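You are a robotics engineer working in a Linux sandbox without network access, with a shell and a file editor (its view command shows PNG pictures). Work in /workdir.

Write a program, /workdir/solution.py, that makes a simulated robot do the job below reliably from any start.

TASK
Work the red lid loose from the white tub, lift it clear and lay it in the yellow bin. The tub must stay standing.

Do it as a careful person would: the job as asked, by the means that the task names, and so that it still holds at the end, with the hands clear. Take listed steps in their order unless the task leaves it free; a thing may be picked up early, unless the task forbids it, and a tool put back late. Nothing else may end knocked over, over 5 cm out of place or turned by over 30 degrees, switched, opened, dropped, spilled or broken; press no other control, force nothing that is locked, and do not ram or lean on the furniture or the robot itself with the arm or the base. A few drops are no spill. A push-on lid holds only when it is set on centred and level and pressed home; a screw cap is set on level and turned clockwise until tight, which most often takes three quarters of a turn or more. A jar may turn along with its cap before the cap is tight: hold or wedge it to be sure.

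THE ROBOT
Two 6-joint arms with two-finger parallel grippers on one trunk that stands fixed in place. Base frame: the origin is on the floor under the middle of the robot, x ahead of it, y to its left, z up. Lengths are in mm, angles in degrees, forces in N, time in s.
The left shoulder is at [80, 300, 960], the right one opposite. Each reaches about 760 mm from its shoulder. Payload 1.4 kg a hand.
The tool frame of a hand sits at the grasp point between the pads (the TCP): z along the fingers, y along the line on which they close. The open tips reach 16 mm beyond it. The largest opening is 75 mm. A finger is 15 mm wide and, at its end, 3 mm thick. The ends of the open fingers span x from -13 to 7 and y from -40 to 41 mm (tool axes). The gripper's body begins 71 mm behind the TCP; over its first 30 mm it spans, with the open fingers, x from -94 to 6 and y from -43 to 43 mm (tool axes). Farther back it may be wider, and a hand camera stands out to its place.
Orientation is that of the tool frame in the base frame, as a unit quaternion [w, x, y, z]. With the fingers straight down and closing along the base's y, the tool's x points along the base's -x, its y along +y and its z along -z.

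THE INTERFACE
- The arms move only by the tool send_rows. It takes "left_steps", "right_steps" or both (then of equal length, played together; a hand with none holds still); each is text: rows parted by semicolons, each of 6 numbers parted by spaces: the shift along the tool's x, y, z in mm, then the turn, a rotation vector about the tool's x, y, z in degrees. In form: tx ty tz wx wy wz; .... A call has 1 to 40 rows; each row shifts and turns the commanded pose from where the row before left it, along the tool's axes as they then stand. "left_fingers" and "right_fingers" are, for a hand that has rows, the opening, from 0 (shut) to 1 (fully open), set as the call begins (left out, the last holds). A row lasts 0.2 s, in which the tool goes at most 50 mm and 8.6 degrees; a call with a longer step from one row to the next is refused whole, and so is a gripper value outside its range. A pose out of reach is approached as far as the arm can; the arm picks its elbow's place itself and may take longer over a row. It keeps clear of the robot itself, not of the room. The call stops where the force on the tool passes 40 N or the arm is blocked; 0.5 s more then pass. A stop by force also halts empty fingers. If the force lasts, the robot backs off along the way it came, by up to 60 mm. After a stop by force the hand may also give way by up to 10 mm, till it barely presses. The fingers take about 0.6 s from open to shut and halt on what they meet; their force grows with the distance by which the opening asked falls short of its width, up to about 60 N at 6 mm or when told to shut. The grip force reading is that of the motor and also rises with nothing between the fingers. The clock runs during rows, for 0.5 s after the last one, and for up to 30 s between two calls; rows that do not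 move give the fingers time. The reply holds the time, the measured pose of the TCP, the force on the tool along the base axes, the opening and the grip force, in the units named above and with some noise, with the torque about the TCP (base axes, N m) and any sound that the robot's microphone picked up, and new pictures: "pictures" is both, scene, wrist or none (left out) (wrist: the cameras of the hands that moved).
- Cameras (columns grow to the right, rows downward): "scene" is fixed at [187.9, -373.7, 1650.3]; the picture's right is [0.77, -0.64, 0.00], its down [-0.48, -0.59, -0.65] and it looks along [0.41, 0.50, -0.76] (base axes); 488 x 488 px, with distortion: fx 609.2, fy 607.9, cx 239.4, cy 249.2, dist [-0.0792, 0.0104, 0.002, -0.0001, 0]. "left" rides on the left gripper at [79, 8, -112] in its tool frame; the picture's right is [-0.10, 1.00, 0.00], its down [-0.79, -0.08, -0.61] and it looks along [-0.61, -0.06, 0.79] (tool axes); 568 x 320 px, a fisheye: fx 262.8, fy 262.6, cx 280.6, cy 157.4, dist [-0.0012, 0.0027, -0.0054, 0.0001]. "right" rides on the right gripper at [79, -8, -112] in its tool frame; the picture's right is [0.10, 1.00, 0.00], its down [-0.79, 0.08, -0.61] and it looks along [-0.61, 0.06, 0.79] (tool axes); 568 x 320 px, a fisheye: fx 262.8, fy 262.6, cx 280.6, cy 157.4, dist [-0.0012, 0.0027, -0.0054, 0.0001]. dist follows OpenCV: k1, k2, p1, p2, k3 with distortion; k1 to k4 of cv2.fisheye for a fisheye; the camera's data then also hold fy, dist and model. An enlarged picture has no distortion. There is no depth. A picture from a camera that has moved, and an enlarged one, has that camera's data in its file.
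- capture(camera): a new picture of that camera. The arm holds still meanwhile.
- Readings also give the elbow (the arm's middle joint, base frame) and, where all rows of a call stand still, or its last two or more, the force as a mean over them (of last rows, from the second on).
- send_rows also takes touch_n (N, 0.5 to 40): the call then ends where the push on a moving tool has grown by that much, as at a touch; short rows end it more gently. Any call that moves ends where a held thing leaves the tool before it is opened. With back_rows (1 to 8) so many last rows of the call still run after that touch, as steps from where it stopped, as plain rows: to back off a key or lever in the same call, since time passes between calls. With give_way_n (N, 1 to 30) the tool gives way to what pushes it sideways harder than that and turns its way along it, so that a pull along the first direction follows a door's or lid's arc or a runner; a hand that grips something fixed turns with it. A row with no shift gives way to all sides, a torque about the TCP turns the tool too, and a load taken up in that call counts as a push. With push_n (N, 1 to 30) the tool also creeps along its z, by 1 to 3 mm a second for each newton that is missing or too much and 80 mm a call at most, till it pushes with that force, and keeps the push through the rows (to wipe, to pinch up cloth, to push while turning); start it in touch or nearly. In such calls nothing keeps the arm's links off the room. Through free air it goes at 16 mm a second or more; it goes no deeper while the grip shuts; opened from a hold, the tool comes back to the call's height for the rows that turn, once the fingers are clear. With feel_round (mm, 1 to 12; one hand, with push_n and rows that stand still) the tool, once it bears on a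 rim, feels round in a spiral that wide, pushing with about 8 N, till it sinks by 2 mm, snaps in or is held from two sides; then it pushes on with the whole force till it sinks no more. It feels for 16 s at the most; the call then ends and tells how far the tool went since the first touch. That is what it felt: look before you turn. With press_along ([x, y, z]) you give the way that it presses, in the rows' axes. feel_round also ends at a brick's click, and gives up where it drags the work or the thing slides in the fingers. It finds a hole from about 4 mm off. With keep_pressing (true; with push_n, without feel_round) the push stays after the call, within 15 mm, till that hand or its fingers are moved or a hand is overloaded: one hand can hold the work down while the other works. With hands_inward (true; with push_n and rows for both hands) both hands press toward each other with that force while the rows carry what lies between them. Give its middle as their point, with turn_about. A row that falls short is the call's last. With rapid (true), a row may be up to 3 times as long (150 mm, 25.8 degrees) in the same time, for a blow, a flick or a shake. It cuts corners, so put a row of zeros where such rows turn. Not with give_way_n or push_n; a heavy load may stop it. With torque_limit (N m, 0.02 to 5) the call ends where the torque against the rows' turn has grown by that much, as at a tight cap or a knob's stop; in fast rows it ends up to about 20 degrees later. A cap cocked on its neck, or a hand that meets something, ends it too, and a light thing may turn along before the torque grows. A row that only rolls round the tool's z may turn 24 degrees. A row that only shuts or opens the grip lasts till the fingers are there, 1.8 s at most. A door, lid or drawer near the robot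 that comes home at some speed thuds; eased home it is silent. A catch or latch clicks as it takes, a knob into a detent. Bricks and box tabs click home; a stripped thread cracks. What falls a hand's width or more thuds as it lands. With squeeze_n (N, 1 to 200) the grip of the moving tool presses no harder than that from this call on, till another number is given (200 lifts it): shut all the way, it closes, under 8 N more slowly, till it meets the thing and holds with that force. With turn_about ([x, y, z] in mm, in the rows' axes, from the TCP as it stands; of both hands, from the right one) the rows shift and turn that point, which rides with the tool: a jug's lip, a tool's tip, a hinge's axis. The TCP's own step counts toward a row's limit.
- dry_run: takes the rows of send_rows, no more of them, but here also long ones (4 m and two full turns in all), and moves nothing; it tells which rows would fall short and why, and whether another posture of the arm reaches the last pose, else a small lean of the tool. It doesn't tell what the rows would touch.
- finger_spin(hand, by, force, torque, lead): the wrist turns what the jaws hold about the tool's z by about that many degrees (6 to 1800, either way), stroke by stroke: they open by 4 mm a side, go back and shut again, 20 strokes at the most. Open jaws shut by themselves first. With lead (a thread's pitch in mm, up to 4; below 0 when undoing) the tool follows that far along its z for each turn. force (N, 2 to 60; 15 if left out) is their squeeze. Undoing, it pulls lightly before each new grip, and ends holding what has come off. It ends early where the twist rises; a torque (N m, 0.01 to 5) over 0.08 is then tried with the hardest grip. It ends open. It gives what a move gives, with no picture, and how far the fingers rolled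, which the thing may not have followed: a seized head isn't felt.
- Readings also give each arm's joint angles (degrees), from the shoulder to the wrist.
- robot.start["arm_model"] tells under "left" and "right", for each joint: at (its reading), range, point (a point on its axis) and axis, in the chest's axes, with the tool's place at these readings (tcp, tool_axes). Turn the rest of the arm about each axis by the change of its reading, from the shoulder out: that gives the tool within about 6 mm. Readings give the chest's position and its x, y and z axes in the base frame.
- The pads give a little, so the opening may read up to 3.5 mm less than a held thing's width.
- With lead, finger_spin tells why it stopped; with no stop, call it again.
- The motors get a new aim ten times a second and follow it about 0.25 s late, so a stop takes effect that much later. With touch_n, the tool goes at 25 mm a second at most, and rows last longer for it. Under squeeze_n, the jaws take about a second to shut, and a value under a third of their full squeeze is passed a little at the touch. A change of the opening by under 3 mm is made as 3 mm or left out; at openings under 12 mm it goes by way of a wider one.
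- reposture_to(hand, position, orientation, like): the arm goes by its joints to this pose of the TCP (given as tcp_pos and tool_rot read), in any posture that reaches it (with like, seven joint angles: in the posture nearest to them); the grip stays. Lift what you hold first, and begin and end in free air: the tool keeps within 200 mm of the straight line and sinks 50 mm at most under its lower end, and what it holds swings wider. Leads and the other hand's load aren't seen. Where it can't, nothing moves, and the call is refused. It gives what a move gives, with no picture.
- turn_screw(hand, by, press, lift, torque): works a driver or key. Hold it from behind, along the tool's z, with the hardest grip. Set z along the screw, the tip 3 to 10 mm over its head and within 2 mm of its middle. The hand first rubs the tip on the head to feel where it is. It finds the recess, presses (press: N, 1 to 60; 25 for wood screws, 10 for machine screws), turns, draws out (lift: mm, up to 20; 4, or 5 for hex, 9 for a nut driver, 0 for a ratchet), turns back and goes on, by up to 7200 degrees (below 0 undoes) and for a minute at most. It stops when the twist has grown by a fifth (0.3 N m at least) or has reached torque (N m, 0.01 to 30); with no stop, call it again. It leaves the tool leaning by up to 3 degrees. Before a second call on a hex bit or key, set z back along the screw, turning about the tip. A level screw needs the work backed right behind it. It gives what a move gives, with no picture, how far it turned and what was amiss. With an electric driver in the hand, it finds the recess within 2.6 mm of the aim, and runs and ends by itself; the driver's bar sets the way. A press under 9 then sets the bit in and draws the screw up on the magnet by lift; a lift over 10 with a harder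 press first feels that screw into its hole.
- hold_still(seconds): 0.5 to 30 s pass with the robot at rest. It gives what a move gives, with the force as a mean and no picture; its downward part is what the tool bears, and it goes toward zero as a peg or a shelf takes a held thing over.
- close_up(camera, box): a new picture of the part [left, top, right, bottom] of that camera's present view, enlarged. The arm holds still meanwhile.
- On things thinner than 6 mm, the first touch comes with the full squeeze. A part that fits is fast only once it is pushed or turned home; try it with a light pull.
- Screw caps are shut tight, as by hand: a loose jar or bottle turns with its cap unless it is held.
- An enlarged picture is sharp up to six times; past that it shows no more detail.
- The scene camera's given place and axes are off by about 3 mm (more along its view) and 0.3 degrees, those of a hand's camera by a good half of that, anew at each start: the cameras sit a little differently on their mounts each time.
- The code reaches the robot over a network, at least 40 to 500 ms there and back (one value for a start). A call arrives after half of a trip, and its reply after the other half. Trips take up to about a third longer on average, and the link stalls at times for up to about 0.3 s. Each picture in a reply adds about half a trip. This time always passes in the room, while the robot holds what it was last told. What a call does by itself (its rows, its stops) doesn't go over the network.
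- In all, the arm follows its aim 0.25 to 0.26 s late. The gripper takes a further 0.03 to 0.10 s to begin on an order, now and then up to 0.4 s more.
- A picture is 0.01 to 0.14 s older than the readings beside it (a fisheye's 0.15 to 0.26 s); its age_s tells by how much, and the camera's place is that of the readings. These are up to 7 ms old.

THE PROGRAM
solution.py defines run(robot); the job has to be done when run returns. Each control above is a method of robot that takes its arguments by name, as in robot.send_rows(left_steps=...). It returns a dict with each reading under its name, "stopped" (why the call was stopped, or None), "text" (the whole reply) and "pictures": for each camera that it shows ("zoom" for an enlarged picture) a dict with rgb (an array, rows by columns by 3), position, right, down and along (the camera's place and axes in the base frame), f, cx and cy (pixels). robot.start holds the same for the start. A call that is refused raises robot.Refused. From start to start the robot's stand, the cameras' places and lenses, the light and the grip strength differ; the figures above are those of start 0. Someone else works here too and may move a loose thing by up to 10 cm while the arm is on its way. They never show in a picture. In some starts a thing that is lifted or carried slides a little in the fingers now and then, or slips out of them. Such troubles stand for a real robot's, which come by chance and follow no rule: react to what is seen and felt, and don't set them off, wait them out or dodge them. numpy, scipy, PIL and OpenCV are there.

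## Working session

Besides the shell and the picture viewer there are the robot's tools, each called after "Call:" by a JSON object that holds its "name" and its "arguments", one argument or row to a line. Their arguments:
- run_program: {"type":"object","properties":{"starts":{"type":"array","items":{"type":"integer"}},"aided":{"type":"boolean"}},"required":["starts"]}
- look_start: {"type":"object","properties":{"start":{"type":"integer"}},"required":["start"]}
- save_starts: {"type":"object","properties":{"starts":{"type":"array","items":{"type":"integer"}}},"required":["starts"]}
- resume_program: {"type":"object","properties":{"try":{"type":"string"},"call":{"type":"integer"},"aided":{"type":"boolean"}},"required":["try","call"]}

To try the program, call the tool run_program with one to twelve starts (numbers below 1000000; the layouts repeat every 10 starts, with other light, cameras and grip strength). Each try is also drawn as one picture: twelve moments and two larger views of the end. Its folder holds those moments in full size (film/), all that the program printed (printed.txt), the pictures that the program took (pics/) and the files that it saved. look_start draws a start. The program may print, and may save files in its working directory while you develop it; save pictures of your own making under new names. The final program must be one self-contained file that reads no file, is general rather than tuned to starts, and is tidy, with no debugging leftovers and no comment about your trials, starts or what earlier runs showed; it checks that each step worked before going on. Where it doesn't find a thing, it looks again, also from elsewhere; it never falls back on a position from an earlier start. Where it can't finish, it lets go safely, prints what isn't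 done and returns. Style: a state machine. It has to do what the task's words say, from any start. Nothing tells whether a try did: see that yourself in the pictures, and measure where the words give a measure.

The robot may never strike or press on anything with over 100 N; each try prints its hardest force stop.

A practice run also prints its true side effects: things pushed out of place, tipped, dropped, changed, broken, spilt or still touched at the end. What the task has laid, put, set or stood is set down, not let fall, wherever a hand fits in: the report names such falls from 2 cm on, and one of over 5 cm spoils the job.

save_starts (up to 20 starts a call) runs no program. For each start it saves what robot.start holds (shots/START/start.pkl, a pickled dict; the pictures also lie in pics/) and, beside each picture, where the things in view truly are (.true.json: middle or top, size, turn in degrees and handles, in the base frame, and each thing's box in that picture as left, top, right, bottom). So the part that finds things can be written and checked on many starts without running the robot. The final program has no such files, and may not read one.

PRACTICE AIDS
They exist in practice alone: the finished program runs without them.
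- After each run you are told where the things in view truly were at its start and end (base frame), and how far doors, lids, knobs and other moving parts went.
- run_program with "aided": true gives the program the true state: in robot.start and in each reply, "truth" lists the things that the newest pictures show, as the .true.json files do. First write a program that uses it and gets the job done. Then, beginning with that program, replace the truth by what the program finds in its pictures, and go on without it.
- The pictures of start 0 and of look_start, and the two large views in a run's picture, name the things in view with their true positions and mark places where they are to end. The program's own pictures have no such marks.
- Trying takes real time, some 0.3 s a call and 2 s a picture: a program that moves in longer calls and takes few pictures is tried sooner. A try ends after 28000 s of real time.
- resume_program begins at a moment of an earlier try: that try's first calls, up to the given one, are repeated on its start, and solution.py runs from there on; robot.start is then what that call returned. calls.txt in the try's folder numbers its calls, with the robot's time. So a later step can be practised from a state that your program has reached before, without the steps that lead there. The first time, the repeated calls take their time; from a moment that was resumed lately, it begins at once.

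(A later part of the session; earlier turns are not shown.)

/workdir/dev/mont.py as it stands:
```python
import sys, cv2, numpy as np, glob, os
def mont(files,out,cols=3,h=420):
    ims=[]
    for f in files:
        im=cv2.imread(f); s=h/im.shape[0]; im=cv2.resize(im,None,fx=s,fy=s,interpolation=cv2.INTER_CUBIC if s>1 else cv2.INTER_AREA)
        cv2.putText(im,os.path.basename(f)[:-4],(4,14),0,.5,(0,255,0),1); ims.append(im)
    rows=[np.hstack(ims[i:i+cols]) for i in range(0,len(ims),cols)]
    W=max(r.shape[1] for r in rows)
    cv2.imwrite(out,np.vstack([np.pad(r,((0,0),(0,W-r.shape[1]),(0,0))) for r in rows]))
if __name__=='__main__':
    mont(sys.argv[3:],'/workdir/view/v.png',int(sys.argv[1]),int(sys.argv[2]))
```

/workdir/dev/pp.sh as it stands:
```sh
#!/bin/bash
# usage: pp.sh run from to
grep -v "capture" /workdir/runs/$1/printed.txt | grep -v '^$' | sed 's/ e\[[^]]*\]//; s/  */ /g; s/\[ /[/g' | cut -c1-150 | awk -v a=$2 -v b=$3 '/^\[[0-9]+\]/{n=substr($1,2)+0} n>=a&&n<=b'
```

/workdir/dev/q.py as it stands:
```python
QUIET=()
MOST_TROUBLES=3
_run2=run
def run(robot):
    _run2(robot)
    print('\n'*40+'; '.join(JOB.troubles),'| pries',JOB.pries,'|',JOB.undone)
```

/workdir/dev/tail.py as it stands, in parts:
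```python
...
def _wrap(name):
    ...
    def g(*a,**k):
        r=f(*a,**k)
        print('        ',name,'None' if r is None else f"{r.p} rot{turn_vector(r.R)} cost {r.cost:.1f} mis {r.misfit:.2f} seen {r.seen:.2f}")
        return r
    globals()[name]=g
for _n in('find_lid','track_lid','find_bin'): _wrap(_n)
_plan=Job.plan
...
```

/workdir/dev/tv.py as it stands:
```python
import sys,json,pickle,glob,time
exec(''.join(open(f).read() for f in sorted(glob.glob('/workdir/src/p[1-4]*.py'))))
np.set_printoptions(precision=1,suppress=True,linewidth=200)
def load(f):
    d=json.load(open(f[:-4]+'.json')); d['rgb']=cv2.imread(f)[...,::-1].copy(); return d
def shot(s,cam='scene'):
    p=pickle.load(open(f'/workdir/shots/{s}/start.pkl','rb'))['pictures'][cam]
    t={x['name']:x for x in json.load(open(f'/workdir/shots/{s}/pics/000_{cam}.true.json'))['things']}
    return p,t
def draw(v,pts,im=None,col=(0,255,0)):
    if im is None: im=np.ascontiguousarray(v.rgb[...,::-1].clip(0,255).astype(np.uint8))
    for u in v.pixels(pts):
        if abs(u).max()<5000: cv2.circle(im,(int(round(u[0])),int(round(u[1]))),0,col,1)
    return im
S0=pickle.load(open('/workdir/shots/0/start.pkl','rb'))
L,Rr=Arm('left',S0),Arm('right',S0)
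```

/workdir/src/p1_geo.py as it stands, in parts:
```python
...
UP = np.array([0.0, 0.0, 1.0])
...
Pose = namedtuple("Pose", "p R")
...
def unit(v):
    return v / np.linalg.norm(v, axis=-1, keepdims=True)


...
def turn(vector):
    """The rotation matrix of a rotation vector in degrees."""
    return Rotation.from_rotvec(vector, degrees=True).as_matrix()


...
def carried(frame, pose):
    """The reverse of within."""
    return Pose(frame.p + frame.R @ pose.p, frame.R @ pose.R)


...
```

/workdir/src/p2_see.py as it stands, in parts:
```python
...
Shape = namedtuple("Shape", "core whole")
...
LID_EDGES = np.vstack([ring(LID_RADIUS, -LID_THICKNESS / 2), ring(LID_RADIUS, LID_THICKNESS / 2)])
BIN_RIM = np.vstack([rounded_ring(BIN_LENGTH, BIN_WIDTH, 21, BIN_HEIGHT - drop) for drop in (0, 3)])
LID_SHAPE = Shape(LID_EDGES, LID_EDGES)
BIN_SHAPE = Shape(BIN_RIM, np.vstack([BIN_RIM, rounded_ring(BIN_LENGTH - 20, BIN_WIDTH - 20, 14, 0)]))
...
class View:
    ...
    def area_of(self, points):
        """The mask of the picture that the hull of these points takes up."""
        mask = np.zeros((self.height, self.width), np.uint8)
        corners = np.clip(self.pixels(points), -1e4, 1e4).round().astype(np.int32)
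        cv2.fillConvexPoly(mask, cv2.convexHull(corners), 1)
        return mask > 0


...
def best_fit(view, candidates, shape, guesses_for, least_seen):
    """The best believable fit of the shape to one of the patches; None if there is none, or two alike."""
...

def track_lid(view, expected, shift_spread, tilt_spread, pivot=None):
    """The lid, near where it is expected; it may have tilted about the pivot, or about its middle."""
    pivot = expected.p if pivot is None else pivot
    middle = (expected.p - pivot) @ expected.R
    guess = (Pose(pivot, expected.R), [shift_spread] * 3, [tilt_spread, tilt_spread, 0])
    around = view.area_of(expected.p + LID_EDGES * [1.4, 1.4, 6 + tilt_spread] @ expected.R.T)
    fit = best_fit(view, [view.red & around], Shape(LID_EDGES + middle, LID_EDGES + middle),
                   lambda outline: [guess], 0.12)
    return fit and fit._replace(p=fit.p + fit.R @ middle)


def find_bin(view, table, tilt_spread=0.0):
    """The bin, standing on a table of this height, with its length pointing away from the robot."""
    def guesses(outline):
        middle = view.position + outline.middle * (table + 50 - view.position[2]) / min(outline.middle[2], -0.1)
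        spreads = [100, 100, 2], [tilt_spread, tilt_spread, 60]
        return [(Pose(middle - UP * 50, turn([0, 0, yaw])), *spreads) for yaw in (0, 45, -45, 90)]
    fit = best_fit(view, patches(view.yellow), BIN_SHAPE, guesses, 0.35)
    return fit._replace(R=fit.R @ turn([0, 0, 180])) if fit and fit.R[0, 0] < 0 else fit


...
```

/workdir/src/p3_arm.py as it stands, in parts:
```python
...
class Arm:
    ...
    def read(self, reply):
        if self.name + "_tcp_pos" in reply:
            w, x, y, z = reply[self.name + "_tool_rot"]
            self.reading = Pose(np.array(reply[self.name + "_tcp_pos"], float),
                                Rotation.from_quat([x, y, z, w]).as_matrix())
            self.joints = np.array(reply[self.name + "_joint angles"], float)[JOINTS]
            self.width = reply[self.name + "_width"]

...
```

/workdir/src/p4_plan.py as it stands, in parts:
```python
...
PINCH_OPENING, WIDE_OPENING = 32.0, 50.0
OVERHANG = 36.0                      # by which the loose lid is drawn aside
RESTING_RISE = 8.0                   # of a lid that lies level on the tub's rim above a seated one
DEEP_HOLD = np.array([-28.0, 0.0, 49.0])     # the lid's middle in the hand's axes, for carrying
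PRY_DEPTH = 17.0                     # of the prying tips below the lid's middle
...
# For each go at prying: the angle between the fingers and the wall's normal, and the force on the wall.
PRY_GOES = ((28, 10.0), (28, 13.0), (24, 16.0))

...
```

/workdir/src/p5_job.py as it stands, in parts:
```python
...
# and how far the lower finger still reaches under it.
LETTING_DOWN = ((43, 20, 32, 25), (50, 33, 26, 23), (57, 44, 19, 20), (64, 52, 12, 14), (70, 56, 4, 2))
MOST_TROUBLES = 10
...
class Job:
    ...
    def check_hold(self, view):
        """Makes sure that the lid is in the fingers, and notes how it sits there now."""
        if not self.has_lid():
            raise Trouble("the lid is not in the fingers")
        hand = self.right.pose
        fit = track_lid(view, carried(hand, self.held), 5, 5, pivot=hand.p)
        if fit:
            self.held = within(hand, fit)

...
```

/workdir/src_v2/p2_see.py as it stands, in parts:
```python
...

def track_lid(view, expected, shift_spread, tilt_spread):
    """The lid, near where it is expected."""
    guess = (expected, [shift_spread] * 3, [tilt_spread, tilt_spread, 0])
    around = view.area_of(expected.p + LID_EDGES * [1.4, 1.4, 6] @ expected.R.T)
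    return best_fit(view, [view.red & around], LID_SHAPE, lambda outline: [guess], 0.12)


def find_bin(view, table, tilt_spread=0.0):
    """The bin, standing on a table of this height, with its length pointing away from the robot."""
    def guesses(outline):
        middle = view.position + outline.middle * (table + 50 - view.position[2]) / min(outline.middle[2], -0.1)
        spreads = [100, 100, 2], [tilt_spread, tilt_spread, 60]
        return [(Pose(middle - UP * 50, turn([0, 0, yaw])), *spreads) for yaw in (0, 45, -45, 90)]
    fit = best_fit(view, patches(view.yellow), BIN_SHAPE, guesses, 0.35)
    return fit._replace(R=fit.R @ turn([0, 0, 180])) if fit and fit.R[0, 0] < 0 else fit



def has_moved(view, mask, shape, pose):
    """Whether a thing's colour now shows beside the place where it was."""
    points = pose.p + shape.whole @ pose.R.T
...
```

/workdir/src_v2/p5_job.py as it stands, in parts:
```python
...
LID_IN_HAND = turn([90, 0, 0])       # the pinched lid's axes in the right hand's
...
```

View /workdir/runs/030_start6/film.png

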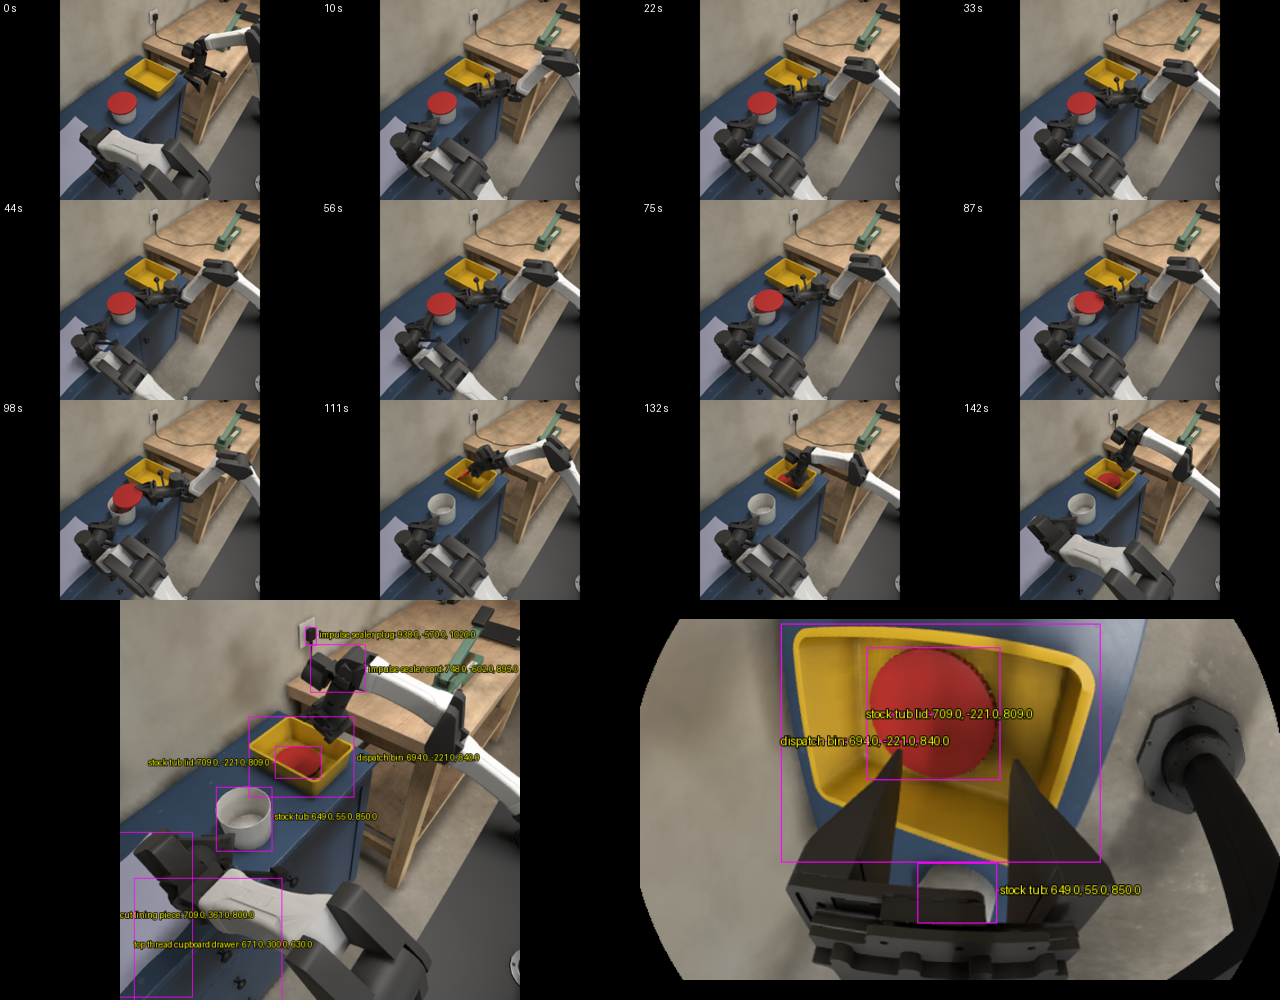

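```bash
cd /workdir; dev/pp.sh 030_start6 57 91 ; ls runs/030_start6/pics | grep png | tr '\n' ' '
```

```text
[57] 83s grip<draw_aside r p[603.8 -47.4 920.7] a[44.9 0.1 -90.2] F[3.3 1.1 -1.8] w50.0 g0
 T lid [623 30 902] t8 y90
 track_lid [615.2 32.4 916.4] rot[5.8 -6.3 0. ] cost 8.0 mis 0.35 seen 1.00
[59] 85s creep<take_hold r p[603.3 -39.3 920.6] a[45. -0.1 -90.1] F[-2.7 -1.1 2.5] w50.0 g0
[60] 87s creep<take_hold r p[602. -30.3 921.9] a[45.1 -0.4 -90.3] F[-2.4 -2.5 1.8] w50.0 g0
[61] 88s creep<take_hold r p[600.5 -21.9 919.7] a[44.7 0.1 -89.8] F[-3.9 -2.3 2. ] w50.0 g0
[62] 90s grip<take_hold r p[600.5 -22.1 917. ] a[44.8 0.7 -89.6] F[-1.8 -1.5 1.4] w32.0 g0
[63] 91s grip<take_hold r p[600.6 -22. 916.6] a[44.7 0.7 -89.5] F[-2.3 -1.7 1.8] w20.2 g0
 T lid [623 30 903] t5 y90
[64] 93s grip<take_hold r p[601.7 -21. 925.3] a[44.8 -1. -90.1] F[-0.4 -0.9 1.4] w8.6 g50
 T lid [624 30 908] t2 y90
 track_lid [615.2 37.2 923.7] rot[0.3 0.2 0. ] cost 14.2 mis 0.49 seen 1.02
[66] 96s creep<lift r p[602.3 -20.9 944. ] a[44.7 0.8 -89.6] F[-1.8 -1. 0.5] w8.6 g50
 T lid [624 29 915] t12 y90
[67] 97s creep<lift r p[601.2 -20.1 978.2] a[44.9 -0.9 -90.1] F[5. 2.8 -3.8] w8.6 g50
 T lid [623 31 950] t10 y90
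 track_lid [614.1 35.1 974.1] rot[2.9 2.8 0.1] cost 26.4 mis 0.80 seen 0.87
[70] 102s move<carry r p[657.6 -244.7 984.8] a[-1.9 -0. -89.7] F[-1.5 -0.4 1.4] w8.6 g50
 T lid [716 -217 958] t11 y43
[71] 105s move<carry r p[681.5 -247.1 1004.5] a[-2.6 35.4 -90.4] F[-3.2 -0.4 -0.8] w8.6 g50
 T lid [717 -220 953] t46 y54
 track_lid [721.1 -217.9 973.6] rot[-9.4 37.5 -46.5] cost 22.1 mis 0.34 seen 0.51
 find_bin [688.1 -217.8 813. ] rot[-0.2 0.1 -0.4] cost 19.6 mis 0.30 seen 0.94
[73] 107s creep<lay r p[684. -247.3 977.8] a[-1.5 35.6 -90. ] F[5.1 1.3 1.8] w8.6 g49
 T lid [718 -220 925] t46 y55
[74] 109s creep<lay r p[684.8 -248.2 956.3] a[-1.4 35.6 -90.3] F[2.6 1.3 3. ] w8.6 g50
 T lid [719 -221 904] t46 y55
[75] 110s creep<lay r p[686.4 -249.4 930.2] a[-0.3 35.9 -89.8] F[0.4 -0.1 1.9] w8.6 g50
 T lid [720 -221 879] t46 y56
 track_lid [725.5 -218.3 899. ] rot[-8.9 39.2 -44. ] cost 21.2 mis 0.52 seen 0.52
[77] 112s creep<lay r p[686.6 -249.1 920.2] a[-0.4 35.7 -89.7] F[-0.1 0.9 2. ] w8.6 g50
 T lid [720 -221 869] t46 y56
[78] 114s creep<lay r p[687.3 -249. 909.7] a[-0.1 35.6 -89.8] F[0.4 -0.2 2.1] w8.6 g50
 T lid [721 -221 859] t46 y56
[79] 115s creep<lay r p[688.5 -246.9 907. ] a[-0.2 34.4 -89.5] F[-0.1 -0.6 3.1] w8.6 g50
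 T lid [724 -221 857] t45 y55 bin [694 -220 840] t0 y90
[80] 116s creep<lay r p[689.6 -249. 906.4] a[-0.1 34.1 -89.7] F[-0.6 0.7 3.1] w8.6 g50
 T lid [725 -221 857] t44 y55 bin [695 -220 840] t0 y90
[81] 118s lay r p[676.3 -250.7 878. ] a[-0.7 45. -90.6] F[-7.6 -1.6 0.6] w19.6 g0
 T lid [716 -221 845] t30 y48
[82] 120s lay r p[675.9 -249. 880.9] a[-0.3 50.4 -89.8] F[-8.2 -1.7 0.7] w32.8 g0
 T lid [715 -220 843] t29 y47
[83] 122s lay r p[673.9 -248.4 868.9] a[-0.1 57. -89.7] F[-13.1 -2. -1.6] w43.7 g0
 T lid [714 -220 836] t22 y46
[84] 124s lay r p[671.6 -248.9 858.4] a[-0.2 64. -89.7] F[-13. -1.5 -1. ] w51.7 g0
 T lid [713 -220 828] t15 y44
[85] 126s lay r p[677.1 -247.1 864.3] a[1.4 67. -88.1] F[-2.7 1.8 1.3] w55.6 g0
 T lid [710 -220 809] t0 y44
[86] 128s creep<lay r p[674.8 -247.1 861.6] a[1.4 67.2 -88. ] F[9.2 1.1 -0.7] w55.6 g0
 T lid [709 -221 809] t0 y44 bin [694 -221 840] t0 y90
[87] 130s creep<lay r p[670.9 -248.3 855. ] a[0.9 68. -88.4] F[4.3 1.4 0.6] w55.6 g0
[88] 131s creep<lay r p[663.6 -248. 857.1] a[-0.3 69.4 -90. ] F[10.9 2.2 0.2] w55.6 g0
[89] 132s creep<lay r p[661.2 -249.6 843.2] a[-0.3 70.1 -89.7] F[10. 2.5 -1. ] w55.6 g0
[90] 134s move<lay r p[650.9 -249.1 859.9] a[-0.5 71.2 -90.1] F[10.2 1. -0.6] w55.6 g0
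[91] 136s move<lay r p[629.6 -253.4 965.8] a[-0.1 69.3 -89.8] F[-3.1 -0.2 -2.5] w55.6 g0
 find_lid [719.1 -212.4 814.3] rot[-1.4 0.6 0. ] cost 3.6 mis 0.21 seen 0.99
000_left.png 000_right.png 000_scene.png 002_scene.png 006_scene.png 007_left.png 008_right.png 010_right.png 018_right.png 025_right.png 028_right.png 029_left.png 030_left.png 033_left.png 037_left.png 056_right.png 060_right.png 061_left.png 071_right.png 080_right.png 083_right.png 084_left.png 089_right.png 093_right.png 113_right.png 114_left.png 
```

```bash
cd /workdir; R=runs/030_start6/pics; python3 dev/mont.py 2 320 $R/071_right.png $R/080_right.png $R/083_right.png $R/089_right.png $R/060_right.png runs/030_start4/pics/$(ls runs/030_start4/pics | grep right.png | sed -n 9p)
```

```text
(no output)
```

View /workdir/view/v.png

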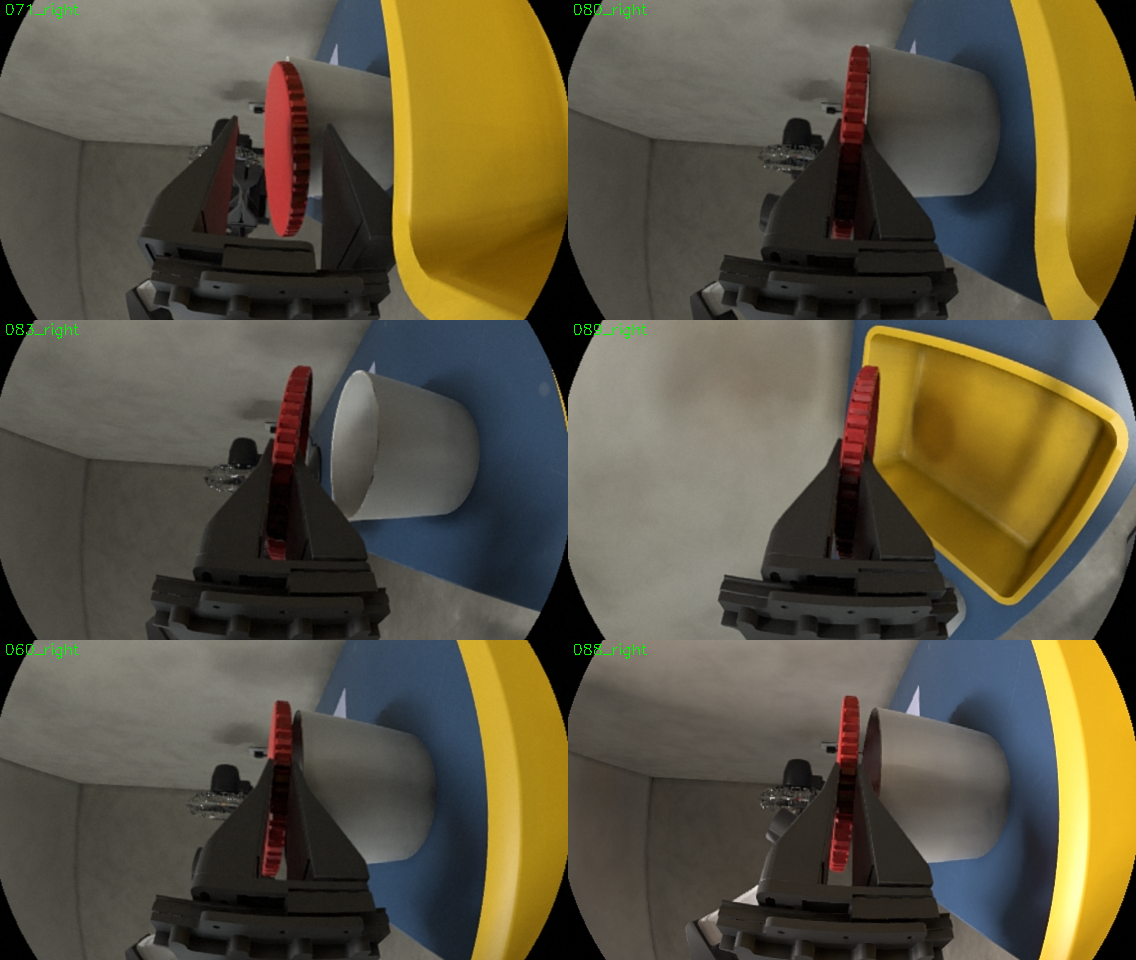

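```bash
cd /workdir; python3 - <<'E'
import json,numpy as np
np.set_printoptions(precision=1,suppress=True,linewidth=200)
for l in open('runs/030_start6/joints.jsonl'):
    d=json.loads(l)
    if 77<=d['n']<=91: print(d['n'],np.array(d['q']),'dq',np.array(d['dq']),'lag',np.array(d['lag']),'e',np.array(d['e']))
exec(open('/workdir/dev/tv.py').read())
print(Rr.low,Rr.high)
E
```

```text
77 [ 11.2  43.9  83.2  -3.2  99.8 -86.7] dq [ 0.1  1.   0.7 -1.7  0.1  0. ] lag [-0.1  0.7  0.3 -0.5 -0.3 -0.5] e [0.1 0.7 7.5]
78 [ 11.1  44.9  84.   -5.3  99.6 -86.9] dq [-0.1  1.   0.8 -2.1 -0.2 -0.2] lag [-0.   0.6  0.4 -0.4 -0.  -0.4] e [1.1 0.7 8. ]
79 [ 11.4  45.4  84.9  -7.9  99.9 -86.7] dq [ 0.3  0.5  0.9 -2.6  0.3  0.2] lag [-0.   1.1  0.6  0.3  0.  -0.1] e [ 3.9  1.4 16.8]
80 [ 11.1  45.6  85.1  -8.4  99.7 -87.1] dq [-0.3  0.2  0.2 -0.5 -0.2 -0.4] lag [-0.2  1.4  0.6  2.  -0.2 -0.1] e [ 7.7  2.7 25.5]
81 [ 10.9  47.7  79.1   6.3  98.6 -86.1] dq [-0.2  2.1 -6.  14.7 -1.1  1. ] lag [-0.1  0.8 -0.9  0.9 -0.2  0.3] e [-0.2  0.   5.4]
82 [ 10.8  49.8  70.6  18.2  97.6 -84.8] dq [-0.1  2.1 -8.5 11.9 -1.   1.3] lag [-0.2  0.8 -0.8  0.4 -0.2  0.1] e [-1.1  1.2  4.5]
83 [ 10.6  54.4  60.8  29.8  96.3 -84.3] dq [-0.2  4.6 -9.8 11.6 -1.3  0.5] lag [-0.3  0.8 -0.9  0.6 -0.2  0.1] e [-0.9  2.2  3.7]
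84 [ 10.2  61.6  46.1  44.2  95.1 -83.9] dq [ -0.4   7.2 -14.7  14.4  -1.2   0.4] lag [-0.2  0.9 -1.1  0.7 -0.2  0.1] e [-0.4  1.8  4. ]
85 [ 10.   72.8  21.3  60.8  93.9 -83.5] dq [ -0.2  11.2 -24.8  16.6  -1.2   0.4] lag [-0.2  2.3 -1.5  2.7 -0.1  0.1] e [ 9.4  3.6 19.6]
86 [ 10.   70.8  25.8  58.5  94.  -83.5] dq [ 0.  -2.   4.5 -2.3  0.1  0. ] lag [-0.1 -0.3 -0.6  0.3  0.1  0. ] e [-1.4  0.9 -6.5]
87 [ 10.   69.4  29.8  56.7  94.1 -83.5] dq [ 0.  -1.4  4.  -1.8  0.1  0. ] lag [ 0.1 -0.5 -0.8  0.6  0.3 -0.3] e [-1.5 -0.7 -9.4]
88 [ 10.2  67.9  31.7  57.6  94.2 -83.7] dq [ 0.2 -1.5  1.9  0.9  0.1 -0.2] lag [ 0.1 -0.  -0.2  0.2  0.2 -0.2] e [ 0.1 -0.1 -1.3]
89 [ 10.1  67.8  34.7  55.4  94.1 -83.5] dq [-0.1 -0.1  3.  -2.2 -0.1  0.2] lag [-0.  -0.9 -0.8  0.4 -0.1  0.1] e [ -3.2  -0.5 -12.8]
90 [ 10.3  64.4  37.3  57.3  94.1 -83.5] dq [ 0.2 -3.4  2.6  1.9  0.   0. ] lag [ 0.1 -1.2 -0.2  0.1  0.2  0. ] e [ -2.   -0.3 -12.4]
91 [ 10.3  58.7  24.4  74.1  94.2 -83.7] dq [  0.   -5.7 -12.9  16.8   0.1  -0.2] lag [ 0.1 -0.1 -1.8  0.9  0.1 -0.2] e [-0.7 -1.  -9.6]
[-148.  -88.    2.  -88.    2. -118.] [173. 118. 175.  88. 178. 118.]
```

```bash
cd /workdir; cat > dev/ed.py <<'E'
class F:
    def __init__(s,f): s.f='/workdir/'+f; s.s=open(s.f).read()
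    def sub(s,a,b):
        assert s.s.count(a)==1,(a,s.s.count(a)); s.s=s.s.replace(a,b); open(s.f,'w').write(s.s); return s
    def between(s,a,b,new):
        i=s.s.index(a); j=s.s.index(b,i) if b else len(s.s); s.s=s.s[:i]+new+s.s[j:]; open(s.f,'w').write(s.s); return s
G,S,A,P,J=[F('src/'+n) for n in('p1_geo.py','p2_see.py','p3_arm.py','p4_plan.py','p5_job.py')]
E
python3 - <<'E'
exec(open('/workdir/dev/ed.py').read())
S.between('def track_lid','def find_bin','''def track_lid(view, expected, shift_spread, tilt_spread):
    """The lid, near where it is expected."""
    guess = (expected, [shift_spread] * 3, [tilt_spread, tilt_spread, 0])
    around = view.area_of(expected.p + LID_EDGES * [1.4, 1.4, 6] @ expected.R.T)
    return best_fit(view, [view.red & around], LID_SHAPE, lambda outline: [guess], 0.12)


def find_held_lid(view, hand, middle):
    """The lid in a hand's fingers, where its middle would be here if it did not droop."""
    level = Pose(hand.p, hand.R @ LID_IN_HAND)
    outward = middle @ LID_IN_HAND
    axis = level.R @ unit(np.cross(UP, outward))
    edges = LID_EDGES + outward
    guesses = [(Pose(hand.p, turn(droop * axis) @ level.R), [4] * 3, [4, 4, 0]) for droop in (0, 7, 14, 21)]
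    around = view.area_of(hand.p + (LID_EDGES * [1.4, 1.4, 15] + outward) @ level.R.T)
    fit = best_fit(view, [view.red & around], Shape(edges, edges), lambda outline: guesses, 0.12)
    return fit and fit._replace(p=fit.p + fit.R @ outward)


''')
S.sub('''LID_SHAPE = Shape''','''LID_IN_HAND = turn([90, 0, 0])       # the axes of a pinched lid in those of the hand
LID_SHAPE = Shape''')
J.sub('''        fit = track_lid(view, carried(hand, self.held), 5, 5, pivot=hand.p)
''','''        fit = find_held_lid(view, hand, self.held.p * [1, 0, 1])
''')
J.sub('((43, 20, 32, 25), (50, 33, 26, 23), (57, 44, 19, 20), (64, 52, 12, 14), (70, 56, 4, 2))','((42, 19, 32, 19), (48, 30, 26, 18), (54, 39, 19, 16), (59, 45, 12, 12), (63, 48, 5, 2))')
P.sub('[-28.0, 0.0, 49.0]','[-28.0, 0.0, 58.0]').sub('OVERHANG = 36.0 ','OVERHANG = 30.0 ').sub('((28, 10.0), (28, 13.0), (24, 16.0))','((28, 12.5), (28, 14.0), (24, 16.0))')
E
sed -i "s/for _n in('find_lid','track_lid','find_bin')/for _n in('find_lid','track_lid','find_bin','find_held_lid')/; s/rot{turn_vector(r.R)} cost/t{tilt_of(r):.0f} rot{turn_vector(r.R)} cost/" dev/tail.py; dev/build.sh dev/q.py
```

```text
1023 solution.py
```

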